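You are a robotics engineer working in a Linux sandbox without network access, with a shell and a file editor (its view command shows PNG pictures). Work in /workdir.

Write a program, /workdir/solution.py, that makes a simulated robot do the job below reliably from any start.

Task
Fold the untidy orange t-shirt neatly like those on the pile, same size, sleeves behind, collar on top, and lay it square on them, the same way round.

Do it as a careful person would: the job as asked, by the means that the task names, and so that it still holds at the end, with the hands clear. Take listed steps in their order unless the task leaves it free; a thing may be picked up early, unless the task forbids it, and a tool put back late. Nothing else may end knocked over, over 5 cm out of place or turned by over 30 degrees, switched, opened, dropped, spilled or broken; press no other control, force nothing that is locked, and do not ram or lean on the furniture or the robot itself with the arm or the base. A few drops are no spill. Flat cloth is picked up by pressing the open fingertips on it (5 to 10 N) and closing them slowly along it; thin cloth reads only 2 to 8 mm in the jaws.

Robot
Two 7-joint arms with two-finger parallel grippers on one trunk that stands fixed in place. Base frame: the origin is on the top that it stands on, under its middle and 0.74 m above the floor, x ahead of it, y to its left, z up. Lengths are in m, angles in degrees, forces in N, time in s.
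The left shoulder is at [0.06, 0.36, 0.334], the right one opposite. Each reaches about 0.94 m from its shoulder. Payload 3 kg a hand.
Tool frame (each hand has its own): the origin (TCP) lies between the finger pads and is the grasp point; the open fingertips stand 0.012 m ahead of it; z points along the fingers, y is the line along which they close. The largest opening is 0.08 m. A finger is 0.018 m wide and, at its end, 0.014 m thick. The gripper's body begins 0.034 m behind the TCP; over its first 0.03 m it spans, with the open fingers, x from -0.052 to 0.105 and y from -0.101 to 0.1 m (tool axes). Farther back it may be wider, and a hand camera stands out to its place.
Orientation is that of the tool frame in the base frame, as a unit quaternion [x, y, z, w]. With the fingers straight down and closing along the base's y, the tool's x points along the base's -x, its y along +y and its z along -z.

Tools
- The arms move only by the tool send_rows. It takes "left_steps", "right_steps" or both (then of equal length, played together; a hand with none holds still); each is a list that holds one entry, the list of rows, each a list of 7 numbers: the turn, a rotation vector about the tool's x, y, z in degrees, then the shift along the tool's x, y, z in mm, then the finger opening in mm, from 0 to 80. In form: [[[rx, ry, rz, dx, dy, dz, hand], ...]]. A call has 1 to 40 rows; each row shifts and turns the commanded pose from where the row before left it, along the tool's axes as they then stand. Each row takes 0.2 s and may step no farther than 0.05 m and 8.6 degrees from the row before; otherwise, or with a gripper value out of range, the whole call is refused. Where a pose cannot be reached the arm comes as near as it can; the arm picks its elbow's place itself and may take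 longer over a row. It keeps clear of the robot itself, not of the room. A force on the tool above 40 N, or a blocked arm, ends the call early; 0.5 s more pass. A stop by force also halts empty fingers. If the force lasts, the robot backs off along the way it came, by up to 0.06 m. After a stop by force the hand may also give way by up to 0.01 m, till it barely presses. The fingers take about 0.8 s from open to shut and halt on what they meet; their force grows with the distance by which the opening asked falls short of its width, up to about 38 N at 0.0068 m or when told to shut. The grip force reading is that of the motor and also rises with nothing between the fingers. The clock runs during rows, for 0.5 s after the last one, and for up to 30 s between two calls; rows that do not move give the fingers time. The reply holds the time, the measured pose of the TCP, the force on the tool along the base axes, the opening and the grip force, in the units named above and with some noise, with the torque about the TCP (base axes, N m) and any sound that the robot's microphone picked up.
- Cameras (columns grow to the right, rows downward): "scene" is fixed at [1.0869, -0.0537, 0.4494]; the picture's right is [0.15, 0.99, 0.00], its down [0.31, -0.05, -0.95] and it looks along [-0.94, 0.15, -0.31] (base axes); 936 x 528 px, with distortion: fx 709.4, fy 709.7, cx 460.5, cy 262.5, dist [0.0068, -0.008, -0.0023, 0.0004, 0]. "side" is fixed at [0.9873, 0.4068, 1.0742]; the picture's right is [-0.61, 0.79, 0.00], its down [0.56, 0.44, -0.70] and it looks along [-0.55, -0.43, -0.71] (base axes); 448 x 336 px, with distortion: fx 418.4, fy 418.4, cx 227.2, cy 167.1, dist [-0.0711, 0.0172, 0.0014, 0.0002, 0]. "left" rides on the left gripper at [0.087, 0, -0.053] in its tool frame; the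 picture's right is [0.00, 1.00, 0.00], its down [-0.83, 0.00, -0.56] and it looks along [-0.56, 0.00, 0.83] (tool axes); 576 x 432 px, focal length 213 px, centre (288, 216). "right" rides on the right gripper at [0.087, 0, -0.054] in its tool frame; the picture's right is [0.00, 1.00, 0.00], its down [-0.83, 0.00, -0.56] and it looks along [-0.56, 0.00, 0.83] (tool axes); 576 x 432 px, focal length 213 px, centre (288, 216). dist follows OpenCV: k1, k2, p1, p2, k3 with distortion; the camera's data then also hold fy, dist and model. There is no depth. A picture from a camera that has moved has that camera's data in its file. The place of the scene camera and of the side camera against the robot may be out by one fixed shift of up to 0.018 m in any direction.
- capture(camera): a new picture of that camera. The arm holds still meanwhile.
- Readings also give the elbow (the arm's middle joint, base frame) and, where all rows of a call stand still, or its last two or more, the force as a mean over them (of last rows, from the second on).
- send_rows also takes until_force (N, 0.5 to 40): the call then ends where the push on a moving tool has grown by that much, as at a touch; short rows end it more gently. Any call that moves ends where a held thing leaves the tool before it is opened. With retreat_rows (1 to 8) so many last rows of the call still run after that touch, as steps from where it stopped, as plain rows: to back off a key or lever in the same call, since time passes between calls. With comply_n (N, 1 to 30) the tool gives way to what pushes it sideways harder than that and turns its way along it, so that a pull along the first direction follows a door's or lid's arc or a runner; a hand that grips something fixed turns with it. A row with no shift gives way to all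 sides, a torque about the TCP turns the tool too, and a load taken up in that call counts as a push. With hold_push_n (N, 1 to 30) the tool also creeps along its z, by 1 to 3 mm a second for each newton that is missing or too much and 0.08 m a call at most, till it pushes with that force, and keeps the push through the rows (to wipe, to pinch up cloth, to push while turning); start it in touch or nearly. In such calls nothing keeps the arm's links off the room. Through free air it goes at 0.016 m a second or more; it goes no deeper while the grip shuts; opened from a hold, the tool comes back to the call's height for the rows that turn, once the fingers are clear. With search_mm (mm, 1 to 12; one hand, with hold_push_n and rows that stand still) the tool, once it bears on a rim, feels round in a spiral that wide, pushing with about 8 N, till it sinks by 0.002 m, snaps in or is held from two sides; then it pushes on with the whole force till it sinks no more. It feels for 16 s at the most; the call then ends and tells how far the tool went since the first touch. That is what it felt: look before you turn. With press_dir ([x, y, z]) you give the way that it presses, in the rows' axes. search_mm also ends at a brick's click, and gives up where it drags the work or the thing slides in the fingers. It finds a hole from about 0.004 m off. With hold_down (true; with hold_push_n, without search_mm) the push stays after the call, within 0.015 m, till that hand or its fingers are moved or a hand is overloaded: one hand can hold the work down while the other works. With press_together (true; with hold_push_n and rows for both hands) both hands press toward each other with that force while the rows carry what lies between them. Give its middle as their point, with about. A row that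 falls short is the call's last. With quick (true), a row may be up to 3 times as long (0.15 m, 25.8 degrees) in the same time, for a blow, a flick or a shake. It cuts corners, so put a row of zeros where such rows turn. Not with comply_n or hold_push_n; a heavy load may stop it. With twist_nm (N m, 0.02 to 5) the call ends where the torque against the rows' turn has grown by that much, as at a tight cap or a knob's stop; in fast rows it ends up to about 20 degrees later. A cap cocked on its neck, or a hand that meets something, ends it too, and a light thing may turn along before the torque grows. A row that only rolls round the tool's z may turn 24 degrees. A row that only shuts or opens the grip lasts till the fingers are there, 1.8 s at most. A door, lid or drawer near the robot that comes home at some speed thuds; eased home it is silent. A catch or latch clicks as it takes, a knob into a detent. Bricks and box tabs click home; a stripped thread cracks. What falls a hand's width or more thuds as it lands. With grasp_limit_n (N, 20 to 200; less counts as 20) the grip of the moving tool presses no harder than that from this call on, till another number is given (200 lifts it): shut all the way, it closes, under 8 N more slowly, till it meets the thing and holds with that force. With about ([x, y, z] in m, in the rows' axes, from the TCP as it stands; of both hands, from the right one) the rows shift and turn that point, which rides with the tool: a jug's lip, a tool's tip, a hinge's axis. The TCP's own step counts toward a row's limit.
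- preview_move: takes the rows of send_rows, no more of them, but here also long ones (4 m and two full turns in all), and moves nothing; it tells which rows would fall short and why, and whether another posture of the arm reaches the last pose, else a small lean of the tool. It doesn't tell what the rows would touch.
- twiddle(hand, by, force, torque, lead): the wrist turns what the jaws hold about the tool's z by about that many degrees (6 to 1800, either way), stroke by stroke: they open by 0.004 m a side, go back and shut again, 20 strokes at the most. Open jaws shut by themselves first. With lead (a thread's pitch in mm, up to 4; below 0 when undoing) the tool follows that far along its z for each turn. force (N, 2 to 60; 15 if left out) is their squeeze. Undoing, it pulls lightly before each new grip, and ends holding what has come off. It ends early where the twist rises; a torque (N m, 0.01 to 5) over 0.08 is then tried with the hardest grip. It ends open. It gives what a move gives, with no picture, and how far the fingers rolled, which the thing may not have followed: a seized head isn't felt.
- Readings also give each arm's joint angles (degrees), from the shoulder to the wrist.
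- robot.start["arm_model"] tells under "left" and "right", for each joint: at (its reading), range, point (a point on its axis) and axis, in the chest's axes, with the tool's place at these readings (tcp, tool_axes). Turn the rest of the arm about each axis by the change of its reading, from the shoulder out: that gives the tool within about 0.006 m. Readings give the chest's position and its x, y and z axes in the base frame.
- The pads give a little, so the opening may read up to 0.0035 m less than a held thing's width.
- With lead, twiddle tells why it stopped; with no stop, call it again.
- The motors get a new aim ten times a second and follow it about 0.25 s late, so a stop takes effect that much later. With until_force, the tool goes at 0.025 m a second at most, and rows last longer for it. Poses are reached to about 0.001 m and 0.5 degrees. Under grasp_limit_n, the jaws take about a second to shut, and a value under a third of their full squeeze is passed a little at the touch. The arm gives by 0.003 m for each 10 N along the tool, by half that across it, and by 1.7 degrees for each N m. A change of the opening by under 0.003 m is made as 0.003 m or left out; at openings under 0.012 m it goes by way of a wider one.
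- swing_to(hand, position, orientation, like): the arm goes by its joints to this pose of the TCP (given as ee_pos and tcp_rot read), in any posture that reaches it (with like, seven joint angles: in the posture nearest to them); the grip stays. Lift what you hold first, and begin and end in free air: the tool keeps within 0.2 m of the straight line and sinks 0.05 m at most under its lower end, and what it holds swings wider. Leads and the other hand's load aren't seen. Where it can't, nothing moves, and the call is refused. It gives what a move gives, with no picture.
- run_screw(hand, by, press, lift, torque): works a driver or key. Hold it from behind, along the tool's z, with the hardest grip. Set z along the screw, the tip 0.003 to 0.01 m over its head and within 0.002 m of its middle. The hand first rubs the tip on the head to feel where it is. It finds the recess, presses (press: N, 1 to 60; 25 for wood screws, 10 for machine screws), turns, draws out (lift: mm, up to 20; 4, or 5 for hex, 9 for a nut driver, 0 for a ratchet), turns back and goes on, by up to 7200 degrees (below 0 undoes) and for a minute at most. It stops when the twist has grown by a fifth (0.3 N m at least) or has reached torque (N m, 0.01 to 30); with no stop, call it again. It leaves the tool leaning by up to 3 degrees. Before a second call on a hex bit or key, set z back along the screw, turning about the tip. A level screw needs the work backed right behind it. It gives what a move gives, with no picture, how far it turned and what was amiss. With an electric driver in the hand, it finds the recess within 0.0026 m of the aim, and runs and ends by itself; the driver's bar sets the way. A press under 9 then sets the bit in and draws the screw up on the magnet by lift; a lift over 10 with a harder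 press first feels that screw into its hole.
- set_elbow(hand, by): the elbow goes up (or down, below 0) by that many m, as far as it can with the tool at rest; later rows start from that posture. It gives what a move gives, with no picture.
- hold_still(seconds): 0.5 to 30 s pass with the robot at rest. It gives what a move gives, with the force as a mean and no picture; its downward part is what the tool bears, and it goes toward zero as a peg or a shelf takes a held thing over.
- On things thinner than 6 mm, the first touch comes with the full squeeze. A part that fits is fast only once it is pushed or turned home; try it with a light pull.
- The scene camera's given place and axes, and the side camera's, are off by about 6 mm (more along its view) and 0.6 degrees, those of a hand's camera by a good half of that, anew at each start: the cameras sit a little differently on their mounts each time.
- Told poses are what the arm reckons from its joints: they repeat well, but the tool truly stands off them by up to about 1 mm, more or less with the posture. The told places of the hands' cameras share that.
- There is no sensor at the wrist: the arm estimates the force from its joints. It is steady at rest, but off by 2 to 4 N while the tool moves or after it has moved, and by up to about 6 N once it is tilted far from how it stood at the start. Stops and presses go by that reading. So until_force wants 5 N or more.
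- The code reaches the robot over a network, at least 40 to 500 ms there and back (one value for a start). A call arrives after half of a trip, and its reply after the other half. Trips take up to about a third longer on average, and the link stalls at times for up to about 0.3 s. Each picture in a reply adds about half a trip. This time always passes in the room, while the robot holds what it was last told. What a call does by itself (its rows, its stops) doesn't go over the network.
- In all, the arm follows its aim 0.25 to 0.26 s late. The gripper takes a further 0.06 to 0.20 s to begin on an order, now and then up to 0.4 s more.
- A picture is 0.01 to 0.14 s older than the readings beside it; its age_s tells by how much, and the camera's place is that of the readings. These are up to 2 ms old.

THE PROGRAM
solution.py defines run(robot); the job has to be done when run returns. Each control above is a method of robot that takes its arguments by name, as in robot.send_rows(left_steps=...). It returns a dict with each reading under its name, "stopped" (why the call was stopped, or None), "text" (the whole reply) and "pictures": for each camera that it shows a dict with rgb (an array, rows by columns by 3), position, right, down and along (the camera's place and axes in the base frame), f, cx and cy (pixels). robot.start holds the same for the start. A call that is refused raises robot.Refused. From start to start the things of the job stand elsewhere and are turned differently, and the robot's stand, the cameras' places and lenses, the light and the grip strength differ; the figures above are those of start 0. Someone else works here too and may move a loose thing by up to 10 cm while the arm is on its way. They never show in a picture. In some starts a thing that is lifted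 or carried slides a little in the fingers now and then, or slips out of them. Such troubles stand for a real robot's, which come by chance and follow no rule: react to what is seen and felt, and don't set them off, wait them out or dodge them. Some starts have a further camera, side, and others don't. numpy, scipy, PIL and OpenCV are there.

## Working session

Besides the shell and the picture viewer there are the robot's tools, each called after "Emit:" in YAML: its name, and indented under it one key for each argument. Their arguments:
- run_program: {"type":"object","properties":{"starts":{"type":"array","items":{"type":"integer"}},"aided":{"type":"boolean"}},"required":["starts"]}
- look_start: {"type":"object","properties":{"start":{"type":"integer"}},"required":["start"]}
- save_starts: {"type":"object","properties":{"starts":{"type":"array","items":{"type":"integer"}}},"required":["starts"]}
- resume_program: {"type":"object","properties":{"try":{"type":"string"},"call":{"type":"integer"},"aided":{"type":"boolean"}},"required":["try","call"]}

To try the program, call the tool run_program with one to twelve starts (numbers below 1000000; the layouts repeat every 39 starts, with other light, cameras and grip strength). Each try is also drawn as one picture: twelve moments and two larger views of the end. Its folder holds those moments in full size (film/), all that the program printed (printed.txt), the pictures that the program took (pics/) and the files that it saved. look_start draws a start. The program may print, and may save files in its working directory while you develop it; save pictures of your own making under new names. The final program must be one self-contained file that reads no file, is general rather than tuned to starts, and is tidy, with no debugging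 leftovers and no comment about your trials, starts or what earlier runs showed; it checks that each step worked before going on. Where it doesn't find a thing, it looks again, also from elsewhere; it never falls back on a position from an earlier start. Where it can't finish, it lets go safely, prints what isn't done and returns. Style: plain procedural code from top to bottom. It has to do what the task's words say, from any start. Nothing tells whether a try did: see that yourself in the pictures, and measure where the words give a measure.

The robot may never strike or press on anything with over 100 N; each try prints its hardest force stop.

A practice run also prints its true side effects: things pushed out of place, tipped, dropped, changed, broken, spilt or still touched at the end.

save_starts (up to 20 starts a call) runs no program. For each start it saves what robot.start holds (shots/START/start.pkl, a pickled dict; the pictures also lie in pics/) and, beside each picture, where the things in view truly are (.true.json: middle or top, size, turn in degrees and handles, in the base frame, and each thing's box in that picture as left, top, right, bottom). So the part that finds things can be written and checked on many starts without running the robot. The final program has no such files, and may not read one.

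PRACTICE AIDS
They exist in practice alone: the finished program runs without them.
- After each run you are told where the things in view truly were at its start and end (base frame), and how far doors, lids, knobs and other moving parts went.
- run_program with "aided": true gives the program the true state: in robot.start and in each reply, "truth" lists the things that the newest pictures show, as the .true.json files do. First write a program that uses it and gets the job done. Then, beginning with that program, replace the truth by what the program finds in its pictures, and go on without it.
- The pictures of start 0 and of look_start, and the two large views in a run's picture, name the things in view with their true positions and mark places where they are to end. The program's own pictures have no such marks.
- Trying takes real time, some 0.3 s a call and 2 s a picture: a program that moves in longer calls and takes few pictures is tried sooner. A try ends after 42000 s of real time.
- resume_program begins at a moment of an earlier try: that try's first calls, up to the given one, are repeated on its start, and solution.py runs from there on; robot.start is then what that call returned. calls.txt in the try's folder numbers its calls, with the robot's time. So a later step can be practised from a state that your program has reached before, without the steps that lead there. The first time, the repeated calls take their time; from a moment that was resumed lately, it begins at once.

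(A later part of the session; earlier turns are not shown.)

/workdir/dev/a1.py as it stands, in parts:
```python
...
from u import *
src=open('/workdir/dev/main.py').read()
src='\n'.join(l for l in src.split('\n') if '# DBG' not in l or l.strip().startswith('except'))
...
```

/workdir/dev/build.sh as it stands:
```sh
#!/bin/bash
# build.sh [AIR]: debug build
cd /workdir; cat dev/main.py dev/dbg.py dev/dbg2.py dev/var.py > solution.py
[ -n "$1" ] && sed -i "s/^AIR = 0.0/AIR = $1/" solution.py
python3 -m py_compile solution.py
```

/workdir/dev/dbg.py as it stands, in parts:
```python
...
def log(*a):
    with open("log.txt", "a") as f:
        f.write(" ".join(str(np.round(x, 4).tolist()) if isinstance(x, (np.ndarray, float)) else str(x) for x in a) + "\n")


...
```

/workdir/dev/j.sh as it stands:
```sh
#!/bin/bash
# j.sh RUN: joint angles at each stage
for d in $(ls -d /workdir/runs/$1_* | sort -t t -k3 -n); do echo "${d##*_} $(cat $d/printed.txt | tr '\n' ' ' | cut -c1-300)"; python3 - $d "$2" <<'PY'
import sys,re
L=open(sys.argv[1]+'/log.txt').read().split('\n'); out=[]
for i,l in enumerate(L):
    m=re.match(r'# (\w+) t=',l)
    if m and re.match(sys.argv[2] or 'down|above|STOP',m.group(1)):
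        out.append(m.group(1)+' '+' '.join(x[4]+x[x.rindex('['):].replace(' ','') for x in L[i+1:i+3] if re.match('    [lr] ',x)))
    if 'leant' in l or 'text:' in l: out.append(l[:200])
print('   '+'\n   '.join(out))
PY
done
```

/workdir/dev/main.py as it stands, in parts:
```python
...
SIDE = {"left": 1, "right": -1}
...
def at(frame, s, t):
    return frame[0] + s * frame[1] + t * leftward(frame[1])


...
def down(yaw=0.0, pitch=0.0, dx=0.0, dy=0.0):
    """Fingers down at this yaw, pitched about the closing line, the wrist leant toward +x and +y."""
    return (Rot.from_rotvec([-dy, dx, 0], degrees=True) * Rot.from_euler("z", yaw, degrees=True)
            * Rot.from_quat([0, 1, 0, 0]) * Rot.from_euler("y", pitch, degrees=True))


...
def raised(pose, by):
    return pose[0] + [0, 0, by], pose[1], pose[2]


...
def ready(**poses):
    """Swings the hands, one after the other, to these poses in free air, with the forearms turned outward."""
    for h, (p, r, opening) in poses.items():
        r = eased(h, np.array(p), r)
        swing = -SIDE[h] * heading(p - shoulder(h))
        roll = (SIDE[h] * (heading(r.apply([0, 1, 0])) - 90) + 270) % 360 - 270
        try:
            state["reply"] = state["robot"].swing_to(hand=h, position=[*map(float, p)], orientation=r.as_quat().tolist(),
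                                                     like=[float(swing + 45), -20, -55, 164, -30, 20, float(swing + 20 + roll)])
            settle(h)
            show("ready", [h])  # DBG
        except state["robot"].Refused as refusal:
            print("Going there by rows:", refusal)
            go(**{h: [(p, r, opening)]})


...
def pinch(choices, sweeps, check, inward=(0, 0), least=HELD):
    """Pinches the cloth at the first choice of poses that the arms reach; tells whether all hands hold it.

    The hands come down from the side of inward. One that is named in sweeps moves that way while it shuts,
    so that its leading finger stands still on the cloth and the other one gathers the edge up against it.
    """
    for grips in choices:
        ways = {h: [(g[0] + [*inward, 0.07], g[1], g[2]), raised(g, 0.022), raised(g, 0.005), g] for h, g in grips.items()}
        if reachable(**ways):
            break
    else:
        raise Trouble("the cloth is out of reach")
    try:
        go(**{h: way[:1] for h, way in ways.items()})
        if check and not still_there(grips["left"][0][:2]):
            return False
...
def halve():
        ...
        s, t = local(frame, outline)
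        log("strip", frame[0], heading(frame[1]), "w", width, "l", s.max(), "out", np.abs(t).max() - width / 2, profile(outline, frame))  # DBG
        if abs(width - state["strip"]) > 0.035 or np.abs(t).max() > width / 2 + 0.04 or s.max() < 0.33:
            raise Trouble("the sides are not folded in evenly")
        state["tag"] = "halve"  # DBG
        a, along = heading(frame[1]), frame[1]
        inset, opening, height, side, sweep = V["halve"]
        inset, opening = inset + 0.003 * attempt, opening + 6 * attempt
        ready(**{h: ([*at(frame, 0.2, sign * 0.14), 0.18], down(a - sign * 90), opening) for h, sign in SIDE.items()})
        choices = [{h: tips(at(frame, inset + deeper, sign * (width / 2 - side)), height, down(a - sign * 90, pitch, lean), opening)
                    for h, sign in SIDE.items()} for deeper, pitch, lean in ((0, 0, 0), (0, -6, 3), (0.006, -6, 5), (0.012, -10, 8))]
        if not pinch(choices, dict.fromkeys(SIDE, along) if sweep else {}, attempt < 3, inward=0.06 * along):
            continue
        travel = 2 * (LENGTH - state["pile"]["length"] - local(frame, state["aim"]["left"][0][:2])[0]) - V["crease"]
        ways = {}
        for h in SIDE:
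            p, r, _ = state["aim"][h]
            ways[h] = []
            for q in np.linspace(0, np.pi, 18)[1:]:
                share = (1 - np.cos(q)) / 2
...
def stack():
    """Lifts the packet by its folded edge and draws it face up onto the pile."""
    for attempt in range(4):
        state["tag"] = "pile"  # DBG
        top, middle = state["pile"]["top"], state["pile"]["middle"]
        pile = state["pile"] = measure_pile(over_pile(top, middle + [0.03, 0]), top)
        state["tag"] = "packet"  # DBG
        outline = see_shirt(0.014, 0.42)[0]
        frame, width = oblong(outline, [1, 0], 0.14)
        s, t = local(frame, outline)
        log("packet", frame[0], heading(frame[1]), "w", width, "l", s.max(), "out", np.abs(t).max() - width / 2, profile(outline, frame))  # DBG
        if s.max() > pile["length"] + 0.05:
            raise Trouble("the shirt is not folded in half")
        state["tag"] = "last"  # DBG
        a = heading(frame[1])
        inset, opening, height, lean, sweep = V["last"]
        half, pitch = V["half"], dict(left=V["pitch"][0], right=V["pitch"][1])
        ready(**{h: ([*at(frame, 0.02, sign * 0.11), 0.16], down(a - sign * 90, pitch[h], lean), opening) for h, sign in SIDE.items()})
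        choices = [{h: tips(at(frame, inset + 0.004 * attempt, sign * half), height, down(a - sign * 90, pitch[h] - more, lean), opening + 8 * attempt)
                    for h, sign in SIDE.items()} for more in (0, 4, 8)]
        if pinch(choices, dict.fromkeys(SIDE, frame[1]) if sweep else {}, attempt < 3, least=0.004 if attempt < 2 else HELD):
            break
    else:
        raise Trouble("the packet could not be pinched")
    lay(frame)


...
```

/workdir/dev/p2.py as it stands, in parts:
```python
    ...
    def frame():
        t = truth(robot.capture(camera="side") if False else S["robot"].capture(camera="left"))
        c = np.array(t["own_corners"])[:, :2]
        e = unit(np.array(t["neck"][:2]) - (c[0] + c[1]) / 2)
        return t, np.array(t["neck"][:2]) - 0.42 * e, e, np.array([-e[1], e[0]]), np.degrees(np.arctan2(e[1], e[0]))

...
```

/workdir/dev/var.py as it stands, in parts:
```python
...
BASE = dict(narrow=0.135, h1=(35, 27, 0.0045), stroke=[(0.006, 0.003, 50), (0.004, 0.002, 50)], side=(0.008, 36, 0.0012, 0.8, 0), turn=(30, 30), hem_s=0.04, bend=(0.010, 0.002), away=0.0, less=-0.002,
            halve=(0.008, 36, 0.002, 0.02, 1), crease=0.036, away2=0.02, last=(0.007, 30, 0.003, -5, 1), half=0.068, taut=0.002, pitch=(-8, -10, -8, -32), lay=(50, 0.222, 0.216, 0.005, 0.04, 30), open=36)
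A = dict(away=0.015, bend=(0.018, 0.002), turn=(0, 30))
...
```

Emit:
run_program:
  starts: [16,18,3,21]
  aided: true

```text
start 16: the program ran to its end; ended at 168 s after 88 calls; force stops 0; side effects: none; picture: runs/021_start16/film.png
truly, at the start (base frame, m): orange t-shirt middle [0.239, 0.05, 0.006], its own corners (two of the hem, then the upper outer ends) [[0.203, -0.001, 0.013], [0.232, 0.32, 0.013], [0.214, 0.036, 0.017], [0.315, 0.017, 0.021]], the middle of its top edge [0.144, -0.111, 0.002], 60% lying open; folded orange t-shirt middle [0.273, 0.482, 0.052], turned 90.0 degrees; folded orange t-shirt middle [0.26, 0.483, 0.031], turned 91.0 degrees; folded orange t-shirt middle [0.269, 0.48, 0.01], turned 89.0 degrees
truly, at the end (base frame, m): orange t-shirt middle [0.239, 0.05, 0.006], its own corners (two of the hem, then the upper outer ends) [[0.203, -0.001, 0.013], [0.232, 0.32, 0.013], [0.214, 0.036, 0.017], [0.315, 0.017, 0.021]], the middle of its top edge [0.144, -0.111, 0.002], 60% lying open; folded orange t-shirt middle [0.273, 0.482, 0.052], turned 90.0 degrees; folded orange t-shirt middle [0.26, 0.483, 0.031], turned 91.0 degrees; folded orange t-shirt middle [0.269, 0.48, 0.01], turned 89.0 degrees
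The shirt lies folded on the pile.

start 18: the program ran to its end; ended at 153 s after 83 calls; force stops 0; side effects: none; picture: runs/021_start18/film.png
truly, at the start (base frame, m): orange t-shirt middle [0.305, -0.117, 0.006], its own corners (two of the hem, then the upper outer ends) [[0.292, -0.178, 0.013], [0.187, 0.126, 0.013], [0.287, -0.14, 0.017], [0.387, -0.117, 0.021]], the middle of its top edge [0.283, -0.303, 0.002], 60% lying open; folded orange t-shirt middle [0.323, 0.332, 0.052], turned 90.0 degrees; folded orange t-shirt middle [0.31, 0.333, 0.031], turned 91.0 degrees
truly, at the end (base frame, m): orange t-shirt middle [0.305, -0.117, 0.006], its own corners (two of the hem, then the upper outer ends) [[0.292, -0.178, 0.013], [0.187, 0.126, 0.013], [0.287, -0.14, 0.017], [0.387, -0.117, 0.021]], the middle of its top edge [0.283, -0.303, 0.002], 60% lying open; folded orange t-shirt middle [0.323, 0.332, 0.052], turned 90.0 degrees; folded orange t-shirt middle [0.319, 0.33, 0.01], turned 89.0 degrees; folded orange t-shirt middle [0.31, 0.333, 0.031], turned 91.0 degrees; folding chart middle [-0.11, 0.0, 0.098], turned 90.0 degrees
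Pinching again: a pose is out of reach
Not done: a pose is out of reach

start 3: the program ran to its end; ended at 153 s after 80 calls; force stops 0; side effects: none; picture: runs/021_start3/film.png
truly, at the start (base frame, m): orange t-shirt middle [0.251, -0.003, 0.006], its own corners (two of the hem, then the upper outer ends) [[0.229, -0.061, 0.013], [0.176, 0.256, 0.013], [0.23, -0.023, 0.017], [0.333, -0.016, 0.021]], the middle of its top edge [0.199, -0.183, 0.002], 60% lying open; folded orange t-shirt middle [0.323, 0.432, 0.052], turned 90.0 degrees; folded orange t-shirt middle [0.31, 0.433, 0.031], turned 91.0 degrees; folded orange t-shirt middle [0.319, 0.43, 0.01], turned 89.0 degrees
truly, at the end (base frame, m): orange t-shirt middle [0.251, -0.003, 0.006], its own corners (two of the hem, then the upper outer ends) [[0.229, -0.061, 0.013], [0.176, 0.256, 0.013], [0.23, -0.023, 0.017], [0.333, -0.016, 0.021]], the middle of its top edge [0.199, -0.183, 0.002], 60% lying open; folded orange t-shirt middle [0.319, 0.43, 0.01], turned 89.0 degrees; folded orange t-shirt middle [0.323, 0.432, 0.052], turned 90.0 degrees; folded orange t-shirt middle [0.31, 0.433, 0.031], turned 91.0 degrees
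Not done: stopped in row 2 (left hand): the arm was blocked (arm near the other arm); the commanded pose is now the measured one

start 21: the program ran to its end; ended at 186 s after 89 calls; force stops 0; side effects: none; picture: runs/021_start21/film.png
truly, at the start (base frame, m): orange t-shirt middle [0.225, 0.024, 0.006], its own corners (two of the hem, then the upper outer ends) [[0.222, -0.038, 0.013], [0.073, 0.247, 0.013], [0.211, -0.001, 0.017], [0.306, 0.037, 0.021]], the middle of its top edge [0.231, -0.163, 0.002], 60% lying open; folded orange t-shirt middle [0.273, 0.482, 0.052], turned 90.0 degrees; folded orange t-shirt middle [0.26, 0.483, 0.031], turned 91.0 degrees; folded orange t-shirt middle [0.269, 0.48, 0.01], turned 89.0 degrees
truly, at the end (base frame, m): orange t-shirt middle [0.225, 0.024, 0.006], its own corners (two of the hem, then the upper outer ends) [[0.222, -0.038, 0.013], [0.073, 0.247, 0.013], [0.211, -0.001, 0.017], [0.306, 0.037, 0.021]], the middle of its top edge [0.231, -0.163, 0.002], 60% lying open; folded orange t-shirt middle [0.273, 0.482, 0.052], turned 90.0 degrees; folded orange t-shirt middle [0.26, 0.483, 0.031], turned 91.0 degrees; folded orange t-shirt middle [0.269, 0.48, 0.01], turned 89.0 degrees
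The shirt lies folded on the pile.
```

```bash
cd /workdir; dev/j.sh 021 'ready|down|above|STOP'
```

```text
start3 Not done: stopped in row 2 (left hand): the arm was blocked (arm near the other arm); the commanded pose is now the measured one 
   ready l[37,-15,-16,150,-11,61,-13]
   ready r[69,-23,-47,154,-24,45,-60]
   down r[92,13,-22,161,36,8,-102] l[48,4,-1,172,-10,39,-2]
   down r[63,33,-45,133,36,60,-13] l[70,27,9,132,-11,21,-92]
   down l[24,23,-5,135,-4,52,-7] r[116,32,-32,130,38,27,-126]
   ready l[76,-26,-41,166,-28,38,-29]
   ready r[76,-26,-41,166,-28,38,-29]
   down l[94,9,-5,170,37,1,-38] r[94,9,-5,170,38,1,-39]
   ready l[86,-16,-53,164,-28,19,-31]
   ready r[86,-17,-54,165,-28,17,-33]
   down l[38,16,10,159,9,-5,-52] r[95,22,-35,150,88,12,-114]
   STOP l[38,17,8,158,8,-3,-53] r[94,23,-35,149,87,13,-113]
       text: ['stopped in row 2 (left hand): the arm was blocked (arm near the other arm); the commanded pose is now the measured one']
start16 The shirt lies folded on the pile. 
   ready l[37,-14,-15,149,-14,62,-19]
   ready r[69,-23,-47,154,-24,45,-46]
   down r[96,17,-22,154,30,12,-77] l[39,6,-7,170,-36,42,-7]
   down r[68,32,-45,136,21,54,-26] l[76,27,4,133,-5,21,-95]
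   down l[33,22,-12,137,0,51,-10] r[118,33,-33,130,40,27,-126]
   ready l[76,-28,-40,167,-29,38,-28]
   ready r[76,-28,-40,167,-29,38,-28]
   down l[94,8,-4,171,34,1,-34] r[95,9,-5,170,35,1,-35]
   ready l[84,-17,-51,166,-30,19,-29]
   ready r[85,-18,-53,166,-30,17,-30]
   down l[69,18,-9,153,70,3,-100] r[32,17,16,161,9,-8,-52]
   above l[9,-30,-40,147,-32,124,-102] r[39,53,52,72,32,62,-17]
start18 Pinching again: a pose is out of reach Not done: a pose is out of reach 
   ready l[57,-29,-42,159,-27,48,-5]
   ready r[69,-23,-47,154,-24,45,-69]
   down r[81,11,-27,167,55,6,-146] l[84,7,-16,172,22,6,-15]
   down r[123,-27,-126,151,-20,45,33] l[96,26,-11,134,13,21,-118]
   down l[60,36,-32,120,12,59,-25] r[111,32,-31,129,37,27,-115]
   ready l[82,-16,-42,158,-18,35,-48]
   ready r[70,-35,-37,171,-28,47,-15]
   down l[37,10,42,169,47,1,-72] r[68,9,23,168,56,1,-41]
   ready l[108,-8,-66,155,-9,21,-55]
   ready r[76,-27,-49,170,-37,28,-14]
   STOP l[108,30,-50,144,91,28,-126] r[164,-31,-116,167,44,-29,-81]
       text: ['right hand out of reach, approached as far as the arm can: row 2 (row 2: the arm would meet the other arm; short by 0.007 m and 0.0 degrees)']
   STOP l[111,25,-53,146,85,26,-122] r[158,-22,-108,168,48,-21,-79]
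       text: ['left hand out of reach, approached as far as the arm can: row 3 (row 3: the arm would meet the other arm; short by 0.009 m and 0.0 degrees)', 'right hand out of reach, approached as far as
start21 The shirt lies folded on the pile. 
   ready l[38,-13,-15,148,-16,64,-22]
   ready r[55,-19,-33,155,-16,42,-84]
   down r[80,13,-12,160,18,8,-104] l[63,10,14,169,-4,50,3]
   down r[46,24,-29,138,25,53,-4] l[91,27,-8,132,9,21,-104]
   down l[46,23,-24,138,6,50,-14] r[97,28,-13,132,16,22,-109]
   ready l[76,-29,-39,168,-29,39,-26]
   ready r[76,-29,-39,168,-30,39,-26]
   down l[96,8,-4,171,33,2,-31] r[96,8,-5,171,34,2,-32]
   ready l[83,-19,-49,167,-31,20,-27]
   ready r[84,-19,-52,167,-33,17,-27]
   down l[43,16,12,159,33,-5,-70] r[31,17,18,161,15,-8,-57]
   above l[8,-31,-39,147,-31,124,-102] r[40,51,48,72,35,63,-19]
```

```bash
cd /workdir; python3 - <<'EOF'
p='/workdir/dev/main.py'
s=open(p).read()
def rep(a,b,n=1):
    global s
    assert s.count(a)>=1,a
    s=s.replace(a,b) if n==0 else s.replace(a,b,n)
rep('like=[float(swing + 45), -20, -55, 164, -30, 20, float(swing + 20 + roll)]','like=[float(swing - 10), 5, 5, 165, -30, 0, float(swing + 25 + roll)]')
rep('''ways = {h: [(g[0] + [*inward, 0.07], g[1], g[2]), raised''','''ways = {h: [(g[0] + [*inward, 0.06], g[1], g[2]), raised''')
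rep('''        ready(**{h: ([*at(frame, 0.2, sign * 0.14), 0.18], down(a - sign * 90), opening) for h, sign in SIDE.items()})
''','')
rep('''        if not pinch(choices, dict.fromkeys(SIDE, along)''','''        ready(**{h: (p + [*(0.04 * along), 0.06], r, w) for h, (p, r, w) in choices[0].items()})
        if not pinch(choices, dict.fromkeys(SIDE, along)''')
rep('inward=0.06 * along','inward=0.04 * along')
rep('''        ready(**{h: ([*at(frame, 0.02, sign * 0.11), 0.16], down(a - sign * 90, pitch[h], lean), opening) for h, sign in SIDE.items()})
''','')
rep('''        if pinch(choices, dict.fromkeys(SIDE, frame[1])''','''        ready(**{h: raised(pose, 0.06) for h, pose in choices[0].items()})
        if pinch(choices, dict.fromkeys(SIDE, frame[1])''')
open(p,'w').write(s)
EOF
sed -i 's/pitch=(-8, -10, -8, -32)/pitch=(-5, -7, -8, -32)/' dev/var.py; dev/build.sh 0.015
```

```text
(no output)
```

Emit:
run_program:
  starts: [16,18,3,21,10,28]
  aided: true

```text
start 16: the program ran to its end; ended at 163 s after 88 calls; force stops 0; side effects: none; picture: runs/022_start16/film.png
truly, at the start (base frame, m): orange t-shirt middle [0.239, 0.05, 0.006], its own corners (two of the hem, then the upper outer ends) [[0.203, -0.001, 0.013], [0.232, 0.32, 0.013], [0.214, 0.036, 0.017], [0.315, 0.017, 0.021]], the middle of its top edge [0.144, -0.111, 0.002], 60% lying open; folded orange t-shirt middle [0.273, 0.482, 0.052], turned 90.0 degrees; folded orange t-shirt middle [0.26, 0.483, 0.031], turned 91.0 degrees; folded orange t-shirt middle [0.269, 0.48, 0.01], turned 89.0 degrees
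truly, at the end (base frame, m): orange t-shirt middle [0.239, 0.05, 0.005], its own corners (two of the hem, then the upper outer ends) [[0.203, -0.001, 0.013], [0.232, 0.32, 0.013], [0.214, 0.036, 0.017], [0.315, 0.017, 0.021]], the middle of its top edge [0.144, -0.111, 0.002], 60% lying open; folded orange t-shirt middle [0.273, 0.482, 0.052], turned 90.0 degrees; folded orange t-shirt middle [0.26, 0.483, 0.031], turned 91.0 degrees; folded orange t-shirt middle [0.269, 0.48, 0.01], turned 89.0 degrees
The shirt lies folded on the pile.

start 18: the program ran to its end; ended at 170 s after 90 calls; force stops 0; side effects: none; picture: runs/022_start18/film.png
truly, at the start (base frame, m): orange t-shirt middle [0.305, -0.117, 0.006], its own corners (two of the hem, then the upper outer ends) [[0.292, -0.178, 0.013], [0.187, 0.126, 0.013], [0.287, -0.14, 0.017], [0.387, -0.117, 0.021]], the middle of its top edge [0.283, -0.303, 0.002], 60% lying open; folded orange t-shirt middle [0.323, 0.332, 0.052], turned 90.0 degrees; folded orange t-shirt middle [0.31, 0.333, 0.031], turned 91.0 degrees
truly, at the end (base frame, m): orange t-shirt middle [0.305, -0.117, 0.005], its own corners (two of the hem, then the upper outer ends) [[0.292, -0.178, 0.013], [0.186, 0.125, 0.011], [0.287, -0.14, 0.017], [0.386, -0.117, 0.02]], the middle of its top edge [0.283, -0.303, 0.002], 60% lying open; folded orange t-shirt middle [0.323, 0.332, 0.052], turned 90.0 degrees; folded orange t-shirt middle [0.31, 0.333, 0.031], turned 91.0 degrees; folded orange t-shirt middle [0.319, 0.33, 0.01], turned 89.0 degrees
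The shirt lies folded on the pile.

start 3: the program ran to its end; ended at 170 s after 88 calls; force stops 0; side effects: none; picture: runs/022_start3/film.png
truly, at the start (base frame, m): orange t-shirt middle [0.251, -0.003, 0.006], its own corners (two of the hem, then the upper outer ends) [[0.229, -0.061, 0.013], [0.176, 0.256, 0.013], [0.23, -0.023, 0.017], [0.333, -0.016, 0.021]], the middle of its top edge [0.199, -0.183, 0.002], 60% lying open; folded orange t-shirt middle [0.323, 0.432, 0.052], turned 90.0 degrees; folded orange t-shirt middle [0.31, 0.433, 0.031], turned 91.0 degrees; folded orange t-shirt middle [0.319, 0.43, 0.01], turned 89.0 degrees
truly, at the end (base frame, m): orange t-shirt middle [0.251, -0.003, 0.005], its own corners (two of the hem, then the upper outer ends) [[0.229, -0.061, 0.013], [0.175, 0.256, 0.012], [0.23, -0.023, 0.017], [0.333, -0.016, 0.021]], the middle of its top edge [0.199, -0.183, 0.002], 60% lying open; folded orange t-shirt middle [0.323, 0.432, 0.052], turned 90.0 degrees; folded orange t-shirt middle [0.31, 0.433, 0.031], turned 91.0 degrees; folded orange t-shirt middle [0.319, 0.43, 0.01], turned 89.0 degrees
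The shirt lies folded on the pile.

start 21: the program ran to its end; ended at 180 s after 90 calls; force stops 0; side effects: none; picture: runs/022_start21/film.png
truly, at the start (base frame, m): orange t-shirt middle [0.225, 0.024, 0.006], its own corners (two of the hem, then the upper outer ends) [[0.222, -0.038, 0.013], [0.073, 0.247, 0.013], [0.211, -0.001, 0.017], [0.306, 0.037, 0.021]], the middle of its top edge [0.231, -0.163, 0.002], 60% lying open; folded orange t-shirt middle [0.273, 0.482, 0.052], turned 90.0 degrees; folded orange t-shirt middle [0.26, 0.483, 0.031], turned 91.0 degrees; folded orange t-shirt middle [0.269, 0.48, 0.01], turned 89.0 degrees
truly, at the end (base frame, m): orange t-shirt middle [0.225, 0.024, 0.005], its own corners (two of the hem, then the upper outer ends) [[0.222, -0.038, 0.013], [0.071, 0.246, 0.011], [0.211, -0.001, 0.017], [0.306, 0.037, 0.021]], the middle of its top edge [0.231, -0.163, 0.002], 60% lying open; folded orange t-shirt middle [0.273, 0.482, 0.052], turned 90.0 degrees; folded orange t-shirt middle [0.26, 0.483, 0.031], turned 91.0 degrees; folded orange t-shirt middle [0.269, 0.48, 0.01], turned 89.0 degrees
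The shirt lies folded on the pile.

start 10: the program ran to its end; ended at 188 s after 88 calls; force stops 0; side effects: none; picture: runs/022_start10/film.png
truly, at the start (base frame, m): orange t-shirt middle [0.331, -0.025, 0.006], its own corners (two of the hem, then the upper outer ends) [[0.305, -0.082, 0.013], [0.272, 0.238, 0.013], [0.309, -0.043, 0.017], [0.411, -0.043, 0.021]], the middle of its top edge [0.268, -0.201, 0.002], 60% lying open; folded orange t-shirt middle [0.323, 0.432, 0.052], turned 90.0 degrees; folded orange t-shirt middle [0.31, 0.433, 0.031], turned 91.0 degrees; folded orange t-shirt middle [0.319, 0.43, 0.01], turned 89.0 degrees
truly, at the end (base frame, m): orange t-shirt middle [0.331, -0.025, 0.005], its own corners (two of the hem, then the upper outer ends) [[0.305, -0.082, 0.013], [0.271, 0.238, 0.012], [0.309, -0.043, 0.017], [0.411, -0.043, 0.021]], the middle of its top edge [0.268, -0.201, 0.002], 60% lying open; folded orange t-shirt middle [0.323, 0.432, 0.052], turned 90.0 degrees; folded orange t-shirt middle [0.31, 0.433, 0.031], turned 91.0 degrees; folded orange t-shirt middle [0.319, 0.43, 0.01], turned 89.0 degrees
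The shirt lies folded on the pile.

start 28: the program ran to its end; ended at 169 s after 88 calls; force stops 0; side effects: none; picture: runs/022_start28/film.png
truly, at the start (base frame, m): orange t-shirt middle [0.249, -0.083, 0.006], its own corners (two of the hem, then the upper outer ends) [[0.215, -0.134, 0.013], [0.235, 0.187, 0.013], [0.224, -0.097, 0.017], [0.326, -0.114, 0.021]], the middle of its top edge [0.158, -0.246, 0.002], 60% lying open
truly, at the end (base frame, m): orange t-shirt middle [0.249, -0.083, 0.005], its own corners (two of the hem, then the upper outer ends) [[0.215, -0.134, 0.013], [0.234, 0.187, 0.012], [0.225, -0.097, 0.017], [0.326, -0.114, 0.021]], the middle of its top edge [0.158, -0.246, 0.002], 60% lying open; folded orange t-shirt middle [0.323, 0.382, 0.052], turned 90.0 degrees; folded orange t-shirt middle [0.31, 0.383, 0.031], turned 91.0 degrees; folded orange t-shirt middle [0.319, 0.38, 0.01], turned 89.0 degrees
The shirt lies folded on the pile.
```

```bash
cd /workdir; dev/j.sh 022 'ready|down|above|STOP'
```

```text
start3 The shirt lies folded on the pile. 
   ready l[7,-15,14,150,-3,60,-19]
   ready r[25,-16,-1,155,-1,41,-77]
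   down r[53,15,4,162,-15,3,-65] l[16,9,27,171,-22,36,7]
   down r[12,25,3,135,8,50,8] l[61,31,16,130,-23,21,-83]
   down l[9,26,10,134,-13,51,-1] r[62,31,16,130,-22,22,-84]
   ready l[79,-4,-9,172,-4,12,-16]
   ready r[79,-4,-9,172,-4,12,-16]
   down l[80,13,4,170,19,-3,-26] r[78,13,5,170,18,-3,-25]
   ready l[26,6,17,160,-15,7,-32]
   ready r[22,6,22,161,-9,4,-37]
   down l[45,20,-4,156,-29,-4,-20] r[43,20,-1,157,-23,-6,-26]
   above l[-13,-31,-13,150,-18,109,-106] r[30,44,52,84,23,58,-21]
start10 The shirt lies folded on the pile. 
   ready l[11,-21,8,157,0,48,-26]
   ready r[26,-16,-2,155,-1,42,-73]
   down r[44,17,3,157,-9,6,-77] l[14,9,10,169,-40,14,1]
   down r[17,25,2,134,-8,50,-4] l[64,30,14,131,-20,21,-85]
   down l[14,25,4,134,-10,50,-3] r[64,30,13,131,-19,21,-86]
   ready l[86,-3,-16,171,-5,12,-15]
   ready r[78,-3,-7,171,-1,12,-18]
   down l[83,13,1,168,20,-1,-26] r[80,13,0,169,4,-3,-14]
   ready l[51,6,-12,159,-47,3,-4]
   ready r[51,7,-13,159,-49,1,-3]
   down l[73,24,-35,151,-69,-10,21] r[81,28,-43,151,-68,-18,22]
   above l[5,-34,-29,149,-22,113,-98] r[37,39,42,84,33,60,-25]
start16 The shirt lies folded on the pile. 
   ready l[0,-15,22,150,-4,61,-27]
   ready r[26,-16,-2,155,-1,41,-63]
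   down r[55,18,8,154,-17,8,-42] l[1,11,27,169,-48,43,3]
   down r[14,24,5,136,-10,50,-2] l[58,31,19,130,-27,22,-79]
   down l[6,25,12,136,-14,50,1] r[62,30,16,131,-23,21,-82]
   ready l[83,-5,-12,172,-4,13,-14]
   ready r[84,-5,-13,173,-5,13,-14]
   down l[80,12,3,171,12,-4,-18] r[81,12,3,171,15,-3,-20]
   ready l[29,5,16,161,-12,7,-34]
   ready r[22,6,24,162,-9,4,-37]
   down l[47,19,-6,157,-31,-4,-17] r[44,19,-2,158,-23,-7,-25]
   above l[-14,-24,-20,150,-29,116,-110] r[36,57,57,74,25,59,-16]
start18 The shirt lies folded on the pile. 
   ready l[18,-22,0,160,0,44,-24]
   ready r[25,-16,-1,155,-1,41,-87]
   down r[38,12,1,170,2,-3,-109] l[52,12,0,170,-33,1,24]
   down r[19,18,-12,150,21,43,2] l[60,31,20,132,-29,22,-89]
   down l[15,34,12,119,-18,59,-4] r[69,29,5,131,-8,20,-84]
   ready l[70,-3,-1,171,0,12,-36]
   ready r[90,-5,-18,172,-6,14,3]
   down l[29,18,45,171,32,-9,-63] r[48,18,41,167,55,-10,-42]
   ready l[27,11,20,152,-16,12,-43]
   ready r[26,1,17,170,-4,0,-28]
   down l[38,22,7,148,-27,4,-34] r[53,18,-13,165,-21,-13,-14]
   above l[-4,-37,-6,155,-4,112,-95] r[11,29,62,108,35,56,-31]
start21 The shirt lies folded on the pile. 
   ready l[-7,-14,30,149,-6,62,-31]
   ready r[25,-16,-1,155,-1,42,-95]
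   down r[53,17,6,158,-18,5,-79] l[22,26,44,164,-29,56,22]
   down r[9,23,6,138,7,48,9] l[51,33,27,130,-37,24,-71]
   down l[-10,27,28,137,-23,52,8] r[62,30,17,131,-24,21,-80]
   ready l[89,-5,-16,172,-6,14,-12]
   ready r[87,-5,-14,172,-5,15,-12]
   down l[82,12,5,171,17,-4,-20] r[82,12,4,172,13,-4,-17]
   ready l[30,5,16,162,-14,7,-31]
   ready r[23,5,23,162,-10,4,-35]
   down l[48,19,-5,158,-28,-4,-20] r[45,19,-3,159,-24,-7,-24]
   above l[-13,-24,-21,149,-29,116,-109] r[37,55,54,73,28,60,-17]
start28 The shirt lies folded on the pile. 
   ready l[14,-21,5,158,-1,48,-30]
   ready r[25,-16,-1,155,-1,41,-64]
   down r[50,10,1,172,-11,-1,-62] l[25,10,14,170,-38,13,6]
   down r[12,23,4,139,-8,48,-2] l[64,30,15,131,-22,21,-87]
   down l[17,28,5,129,-11,54,-4] r[61,30,15,130,-21,21,-81]
   ready l[80,-5,-12,172,-5,14,-22]
   ready r[82,-6,-12,172,-5,16,-10]
   down l[75,12,5,172,11,-5,-26] r[80,12,6,171,22,-4,-21]
   ready l[14,9,30,156,-2,13,-48]
   ready r[7,5,38,162,8,8,-49]
   down l[27,21,15,153,-16,4,-39] r[25,19,15,160,-11,-3,-36]
   above l[-15,-34,-4,153,-10,110,-103] r[19,37,59,99,28,56,-26]
```

```bash
cd /workdir; python3 - <<'EOF'
p='/workdir/dev/main.py'
s=open(p).read()
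def rep(a,b,n=1):
    global s
    assert s.count(a)>=1,a
    s=s.replace(a,b) if n==0 else s.replace(a,b,n)
rep('''        ready(**{h: (p + [*(0.04 * along), 0.06], r, w) for h, (p, r, w) in choices[0].items()})
''','''        ready(**{h: ([*at(frame, 0.2, sign * 0.14), 0.18], down(a - sign * 90), opening) for h, sign in SIDE.items()})
''')
rep('inward=0.04 * along','inward=0.06 * along')
open(p,'w').write(s)
EOF
dev/build.sh; cat > dev/r.sh <<'EOF'
#!/bin/bash
# r.sh RUN [regex]: key lines
for d in $(ls -d /workdir/runs/$1_* | sort -V); do echo "== ${d##*_} $(cat $d/printed.txt | tr '\n' ' ' | cut -c1-300)"; grep -E "^(${2:-hem error|flat|strip|packet|final|PINCH|FOLD|NOT DONE|CRASH})" $d/log.txt | cut -c1-${3:-150}; done
EOF
chmod +x dev/r.sh; cat > dev/keep.sh <<'EOF'
#!/bin/bash
for d in /workdir/runs/$1_*; do mkdir -p /workdir/keep/${d##*/}; cp $d/log.txt $d/s[0-9]* $d/printed.txt /workdir/keep/${d##*/}/; done
EOF
chmod +x dev/keep.sh; df -h /workdir | tail -1
```

```text
/dev/vda        252G  4.8G   77G   6% /
```

Emit:
run_program:
  starts: [16,21,18,22,3,9,23,30,33,37,10,28]
  aided: true

```text
start 16: the program ran to its end; ended at 215 s after 116 calls; force stops 0; side effects: none; picture: runs/023_start16/film.png
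truly, at the start (base frame, m): orange t-shirt middle [0.239, 0.05, 0.006], its own corners (two of the hem, then the upper outer ends) [[0.203, -0.001, 0.013], [0.232, 0.32, 0.013], [0.214, 0.036, 0.017], [0.315, 0.017, 0.021]], the middle of its top edge [0.144, -0.111, 0.002], 60% lying open; folded orange t-shirt middle [0.273, 0.482, 0.052], turned 90.0 degrees; folded orange t-shirt middle [0.26, 0.483, 0.031], turned 91.0 degrees; folded orange t-shirt middle [0.269, 0.48, 0.01], turned 89.0 degrees
truly, at the end (base frame, m): orange t-shirt middle [0.256, 0.476, 0.076], its own corners (two of the hem, then the upper outer ends) [[0.17, 0.416, 0.065], [0.171, 0.558, 0.055], [0.196, 0.535, 0.082], [0.207, 0.477, 0.088]], the middle of its top edge [0.152, 0.473, 0.041], 28% lying open; folded orange t-shirt middle [0.273, 0.482, 0.052], turned 90.0 degrees; folded orange t-shirt middle [0.26, 0.483, 0.031], turned 91.0 degrees; folded orange t-shirt middle [0.269, 0.48, 0.01], turned 89.0 degrees
The shirt lies folded on the pile.

start 21: the program ran to its end; ended at 116 s after 60 calls; force stops 0; side effects: none; picture: runs/023_start21/film.png
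truly, at the start (base frame, m): orange t-shirt middle [0.225, 0.024, 0.006], its own corners (two of the hem, then the upper outer ends) [[0.222, -0.038, 0.013], [0.073, 0.247, 0.013], [0.211, -0.001, 0.017], [0.306, 0.037, 0.021]], the middle of its top edge [0.231, -0.163, 0.002], 60% lying open; folded orange t-shirt middle [0.273, 0.482, 0.052], turned 90.0 degrees; folded orange t-shirt middle [0.26, 0.483, 0.031], turned 91.0 degrees; folded orange t-shirt middle [0.269, 0.48, 0.01], turned 89.0 degrees
truly, at the end (base frame, m): orange t-shirt middle [0.263, 0.212, 0.008], its own corners (two of the hem, then the upper outer ends) [[0.139, 0.062, 0.016], [0.022, 0.202, 0.01], [0.332, 0.357, 0.001], [0.325, 0.217, 0.025]], the middle of its top edge [0.421, 0.289, 0.002], 65% lying open; folded orange t-shirt middle [0.273, 0.482, 0.052], turned 90.0 degrees; folded orange t-shirt middle [0.26, 0.483, 0.031], turned 91.0 degrees; folded orange t-shirt middle [0.269, 0.48, 0.01], turned 89.0 degrees
Not done: the cloth is out of reach

start 18: the program ran to its end; ended at 165 s after 88 calls; force stops 0; side effects: none; picture: runs/023_start18/film.png
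truly, at the start (base frame, m): orange t-shirt middle [0.305, -0.117, 0.006], its own corners (two of the hem, then the upper outer ends) [[0.292, -0.178, 0.013], [0.187, 0.126, 0.013], [0.287, -0.14, 0.017], [0.387, -0.117, 0.021]], the middle of its top edge [0.283, -0.303, 0.002], 60% lying open; folded orange t-shirt middle [0.323, 0.332, 0.052], turned 90.0 degrees; folded orange t-shirt middle [0.31, 0.333, 0.031], turned 91.0 degrees
truly, at the end (base frame, m): orange t-shirt middle [0.299, 0.324, 0.07], its own corners (two of the hem, then the upper outer ends) [[0.201, 0.236, 0.029], [0.207, 0.388, 0.065], [0.249, 0.309, 0.069], [0.211, 0.273, 0.064]], the middle of its top edge [0.197, 0.335, 0.054], 31% lying open; folded orange t-shirt middle [0.323, 0.332, 0.052], turned 90.0 degrees; folded orange t-shirt middle [0.31, 0.333, 0.031], turned 91.0 degrees; folded orange t-shirt middle [0.319, 0.33, 0.01], turned 89.0 degrees
The shirt lies folded on the pile.

start 22: the program ran to its end; ended at 222 s after 102 calls; force stops 0; side effects: none; picture: runs/023_start22/film.png
truly, at the start (base frame, m): orange t-shirt middle [0.275, -0.073, 0.006], its own corners (two of the hem, then the upper outer ends) [[0.265, -0.134, 0.013], [0.148, 0.166, 0.013], [0.258, -0.096, 0.017], [0.357, -0.069, 0.021]], the middle of its top edge [0.261, -0.26, 0.002], 60% lying open; folded orange t-shirt middle [0.323, 0.382, 0.052], turned 90.0 degrees; folded orange t-shirt middle [0.31, 0.383, 0.031], turned 91.0 degrees; folded orange t-shirt middle [0.319, 0.38, 0.01], turned 89.0 degrees
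truly, at the end (base frame, m): orange t-shirt middle [0.309, 0.385, 0.075], its own corners (two of the hem, then the upper outer ends) [[0.207, 0.313, 0.063], [0.205, 0.434, 0.065], [0.252, 0.457, 0.081], [0.272, 0.418, 0.083]], the middle of its top edge [0.2, 0.387, 0.059], 27% lying open; folded orange t-shirt middle [0.323, 0.382, 0.052], turned 90.0 degrees; folded orange t-shirt middle [0.31, 0.383, 0.031], turned 91.0 degrees; folded orange t-shirt middle [0.319, 0.38, 0.01], turned 89.0 degrees
The shirt lies folded on the pile.

start 3: the program ran to its end; ended at 243 s after 124 calls; force stops 0; side effects: none; picture: runs/023_start3/film.png
truly, at the start (base frame, m): orange t-shirt middle [0.251, -0.003, 0.006], its own corners (two of the hem, then the upper outer ends) [[0.229, -0.061, 0.013], [0.176, 0.256, 0.013], [0.23, -0.023, 0.017], [0.333, -0.016, 0.021]], the middle of its top edge [0.199, -0.183, 0.002], 60% lying open; folded orange t-shirt middle [0.323, 0.432, 0.052], turned 90.0 degrees; folded orange t-shirt middle [0.31, 0.433, 0.031], turned 91.0 degrees; folded orange t-shirt middle [0.319, 0.43, 0.01], turned 89.0 degrees
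truly, at the end (base frame, m): orange t-shirt middle [0.306, 0.436, 0.076], its own corners (two of the hem, then the upper outer ends) [[0.213, 0.382, 0.068], [0.208, 0.5, 0.065], [0.278, 0.408, 0.078], [0.251, 0.448, 0.074]], the middle of its top edge [0.2, 0.459, 0.057], 27% lying open; folded orange t-shirt middle [0.323, 0.432, 0.052], turned 90.0 degrees; folded orange t-shirt middle [0.31, 0.433, 0.031], turned 91.0 degrees; folded orange t-shirt middle [0.319, 0.43, 0.01], turned 89.0 degrees
The shirt lies folded on the pile.

start 9: the program ran to its end; ended at 78 s after 39 calls; force stops 0; side effects: none; picture: runs/023_start9/film.png
truly, at the start (base frame, m): orange t-shirt middle [0.247, -0.031, 0.006], its own corners (two of the hem, then the upper outer ends) [[0.241, -0.093, 0.013], [0.103, 0.198, 0.013], [0.232, -0.055, 0.017], [0.328, -0.021, 0.021]], the middle of its top edge [0.245, -0.218, 0.002], 60% lying open; folded orange t-shirt middle [0.323, 0.432, 0.052], turned 90.0 degrees; folded orange t-shirt middle [0.31, 0.433, 0.031], turned 91.0 degrees; folded orange t-shirt middle [0.319, 0.43, 0.01], turned 89.0 degrees
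truly, at the end (base frame, m): orange t-shirt middle [0.32, 0.136, 0.005], its own corners (two of the hem, then the upper outer ends) [[0.172, -0.095, 0.005], [0.094, 0.182, 0.011], [0.387, 0.337, 0.023], [0.5, -0.039, 0.011]], the middle of its top edge [0.481, 0.215, 0.002], 82% lying open
Not done: the shirt does not lie open and face down

start 23: the program ran to its end; ended at 209 s after 87 calls; force stops 0; side effects: none; picture: runs/023_start23/film.png
truly, at the start (base frame, m): orange t-shirt middle [0.275, -0.041, 0.006], its own corners (two of the hem, then the upper outer ends) [[0.23, -0.084, 0.013], [0.319, 0.225, 0.013], [0.248, -0.05, 0.017], [0.343, -0.088, 0.021]], the middle of its top edge [0.151, -0.181, 0.002], 60% lying open; folded orange t-shirt middle [0.323, 0.432, 0.052], turned 90.0 degrees; folded orange t-shirt middle [0.31, 0.433, 0.031], turned 91.0 degrees; folded orange t-shirt middle [0.319, 0.43, 0.01], turned 89.0 degrees
truly, at the end (base frame, m): orange t-shirt middle [0.439, 0.081, 0.011], its own corners (two of the hem, then the upper outer ends) [[0.554, 0.068, -0.016], [0.544, 0.129, 0.002], [0.475, 0.128, 0.014], [0.442, 0.132, 0.009]], the middle of its top edge [0.535, 0.105, 0.001], 26% lying open; folded orange t-shirt middle [0.323, 0.432, 0.052], turned 90.0 degrees; folded orange t-shirt middle [0.31, 0.433, 0.031], turned 91.0 degrees; folded orange t-shirt middle [0.319, 0.43, 0.01], turned 89.0 degrees
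Not done: a pose is out of reach

start 30: the program ran to its end; ended at 178 s after 88 calls; force stops 0; side effects: none; picture: runs/023_start30/film.png
truly, at the start (base frame, m): orange t-shirt middle [0.326, 0.023, 0.006], its own corners (two of the hem, then the upper outer ends) [[0.301, -0.034, 0.013], [0.265, 0.286, 0.013], [0.304, 0.004, 0.017], [0.406, 0.005, 0.021]], the middle of its top edge [0.264, -0.154, 0.002], 60% lying open; folded orange t-shirt middle [0.323, 0.432, 0.052], turned 90.0 degrees; folded orange t-shirt middle [0.31, 0.433, 0.031], turned 91.0 degrees; folded orange t-shirt middle [0.319, 0.43, 0.01], turned 89.0 degrees
truly, at the end (base frame, m): orange t-shirt middle [0.318, 0.432, 0.075], its own corners (two of the hem, then the upper outer ends) [[0.205, 0.381, 0.07], [0.206, 0.483, 0.072], [0.289, 0.416, 0.067], [0.305, 0.501, 0.078]], the middle of its top edge [0.208, 0.416, 0.069], 27% lying open; folded orange t-shirt middle [0.323, 0.432, 0.052], turned 90.0 degrees; folded orange t-shirt middle [0.31, 0.433, 0.031], turned 91.0 degrees; folded orange t-shirt middle [0.319, 0.43, 0.01], turned 89.0 degrees
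The shirt lies folded on the pile.

start 33: the program ran to its end; ended at 87 s after 43 calls; force stops 0; side effects: none; picture: runs/023_start33/film.png
truly, at the start (base frame, m): orange t-shirt middle [0.307, 0.033, 0.006], its own corners (two of the hem, then the upper outer ends) [[0.281, -0.023, 0.013], [0.248, 0.297, 0.013], [0.285, 0.015, 0.017], [0.387, 0.015, 0.021]], the middle of its top edge [0.243, -0.143, 0.002], 60% lying open; folded orange t-shirt middle [0.323, 0.432, 0.052], turned 90.0 degrees; folded orange t-shirt middle [0.31, 0.433, 0.031], turned 91.0 degrees; folded orange t-shirt middle [0.319, 0.43, 0.01], turned 89.0 degrees
truly, at the end (base frame, m): orange t-shirt middle [0.316, 0.139, 0.004], its own corners (two of the hem, then the upper outer ends) [[0.162, -0.086, 0.002], [0.052, 0.211, 0.009], [0.39, 0.339, 0.019], [0.5, -0.046, 0.011]], the middle of its top edge [0.488, 0.21, 0.002], 91% lying open
Not done: the shirt does not lie open and face down

start 37: the program ran to its end; ended at 182 s after 98 calls; force stops 0; side effects: none; picture: runs/023_start37/film.png
truly, at the start (base frame, m): orange t-shirt middle [0.311, 0.019, 0.006], its own corners (two of the hem, then the upper outer ends) [[0.29, -0.04, 0.013], [0.232, 0.277, 0.013], [0.291, -0.001, 0.017], [0.393, 0.007, 0.021]], the middle of its top edge [0.262, -0.162, 0.002], 61% lying open; folded orange t-shirt middle [0.323, 0.432, 0.052], turned 90.0 degrees; folded orange t-shirt middle [0.31, 0.433, 0.031], turned 91.0 degrees; folded orange t-shirt middle [0.319, 0.43, 0.01], turned 89.0 degrees
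truly, at the end (base frame, m): orange t-shirt middle [0.308, 0.43, 0.074], its own corners (two of the hem, then the upper outer ends) [[0.236, 0.327, 0.028], [0.202, 0.498, 0.072], [0.267, 0.535, 0.067], [0.226, 0.42, 0.075]], the middle of its top edge [0.204, 0.437, 0.061], 30% lying open; folded orange t-shirt middle [0.323, 0.432, 0.052], turned 90.0 degrees; folded orange t-shirt middle [0.31, 0.433, 0.031], turned 91.0 degrees; folded orange t-shirt middle [0.319, 0.43, 0.01], turned 89.0 degrees
The shirt lies folded on the pile.

start 10: the program ran to its end; ended at 202 s after 92 calls; force stops 0; side effects: none; picture: runs/023_start10/film.png
truly, at the start (base frame, m): orange t-shirt middle [0.331, -0.025, 0.006], its own corners (two of the hem, then the upper outer ends) [[0.305, -0.082, 0.013], [0.272, 0.238, 0.013], [0.309, -0.043, 0.017], [0.411, -0.043, 0.021]], the middle of its top edge [0.268, -0.201, 0.002], 60% lying open; folded orange t-shirt middle [0.323, 0.432, 0.052], turned 90.0 degrees; folded orange t-shirt middle [0.31, 0.433, 0.031], turned 91.0 degrees; folded orange t-shirt middle [0.319, 0.43, 0.01], turned 89.0 degrees
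truly, at the end (base frame, m): orange t-shirt middle [0.316, 0.435, 0.076], its own corners (two of the hem, then the upper outer ends) [[0.225, 0.384, 0.07], [0.205, 0.51, 0.063], [0.284, 0.431, 0.076], [0.276, 0.486, 0.08]], the middle of its top edge [0.207, 0.452, 0.063], 27% lying open; folded orange t-shirt middle [0.323, 0.432, 0.052], turned 90.0 degrees; folded orange t-shirt middle [0.31, 0.433, 0.031], turned 91.0 degrees; folded orange t-shirt middle [0.319, 0.43, 0.01], turned 89.0 degrees
The shirt lies folded on the pile.

start 28: the program ran to its end; ended at 216 s after 109 calls; force stops 0; side effects: none; picture: runs/023_start28/film.png
truly, at the start (base frame, m): orange t-shirt middle [0.249, -0.083, 0.006], its own corners (two of the hem, then the upper outer ends) [[0.215, -0.134, 0.013], [0.235, 0.187, 0.013], [0.224, -0.097, 0.017], [0.326, -0.114, 0.021]], the middle of its top edge [0.158, -0.246, 0.002], 60% lying open
truly, at the end (base frame, m): orange t-shirt middle [0.302, 0.378, 0.07], its own corners (two of the hem, then the upper outer ends) [[0.228, 0.286, 0.002], [0.229, 0.476, 0.053], [0.261, 0.419, 0.076], [0.208, 0.303, 0.064]], the middle of its top edge [0.203, 0.405, 0.059], 32% lying open; folded orange t-shirt middle [0.322, 0.382, 0.052], turned 91.0 degrees; folded orange t-shirt middle [0.31, 0.383, 0.031], turned 92.0 degrees; folded orange t-shirt middle [0.318, 0.38, 0.01], turned 89.0 degrees
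The shirt lies folded on the pile.
```

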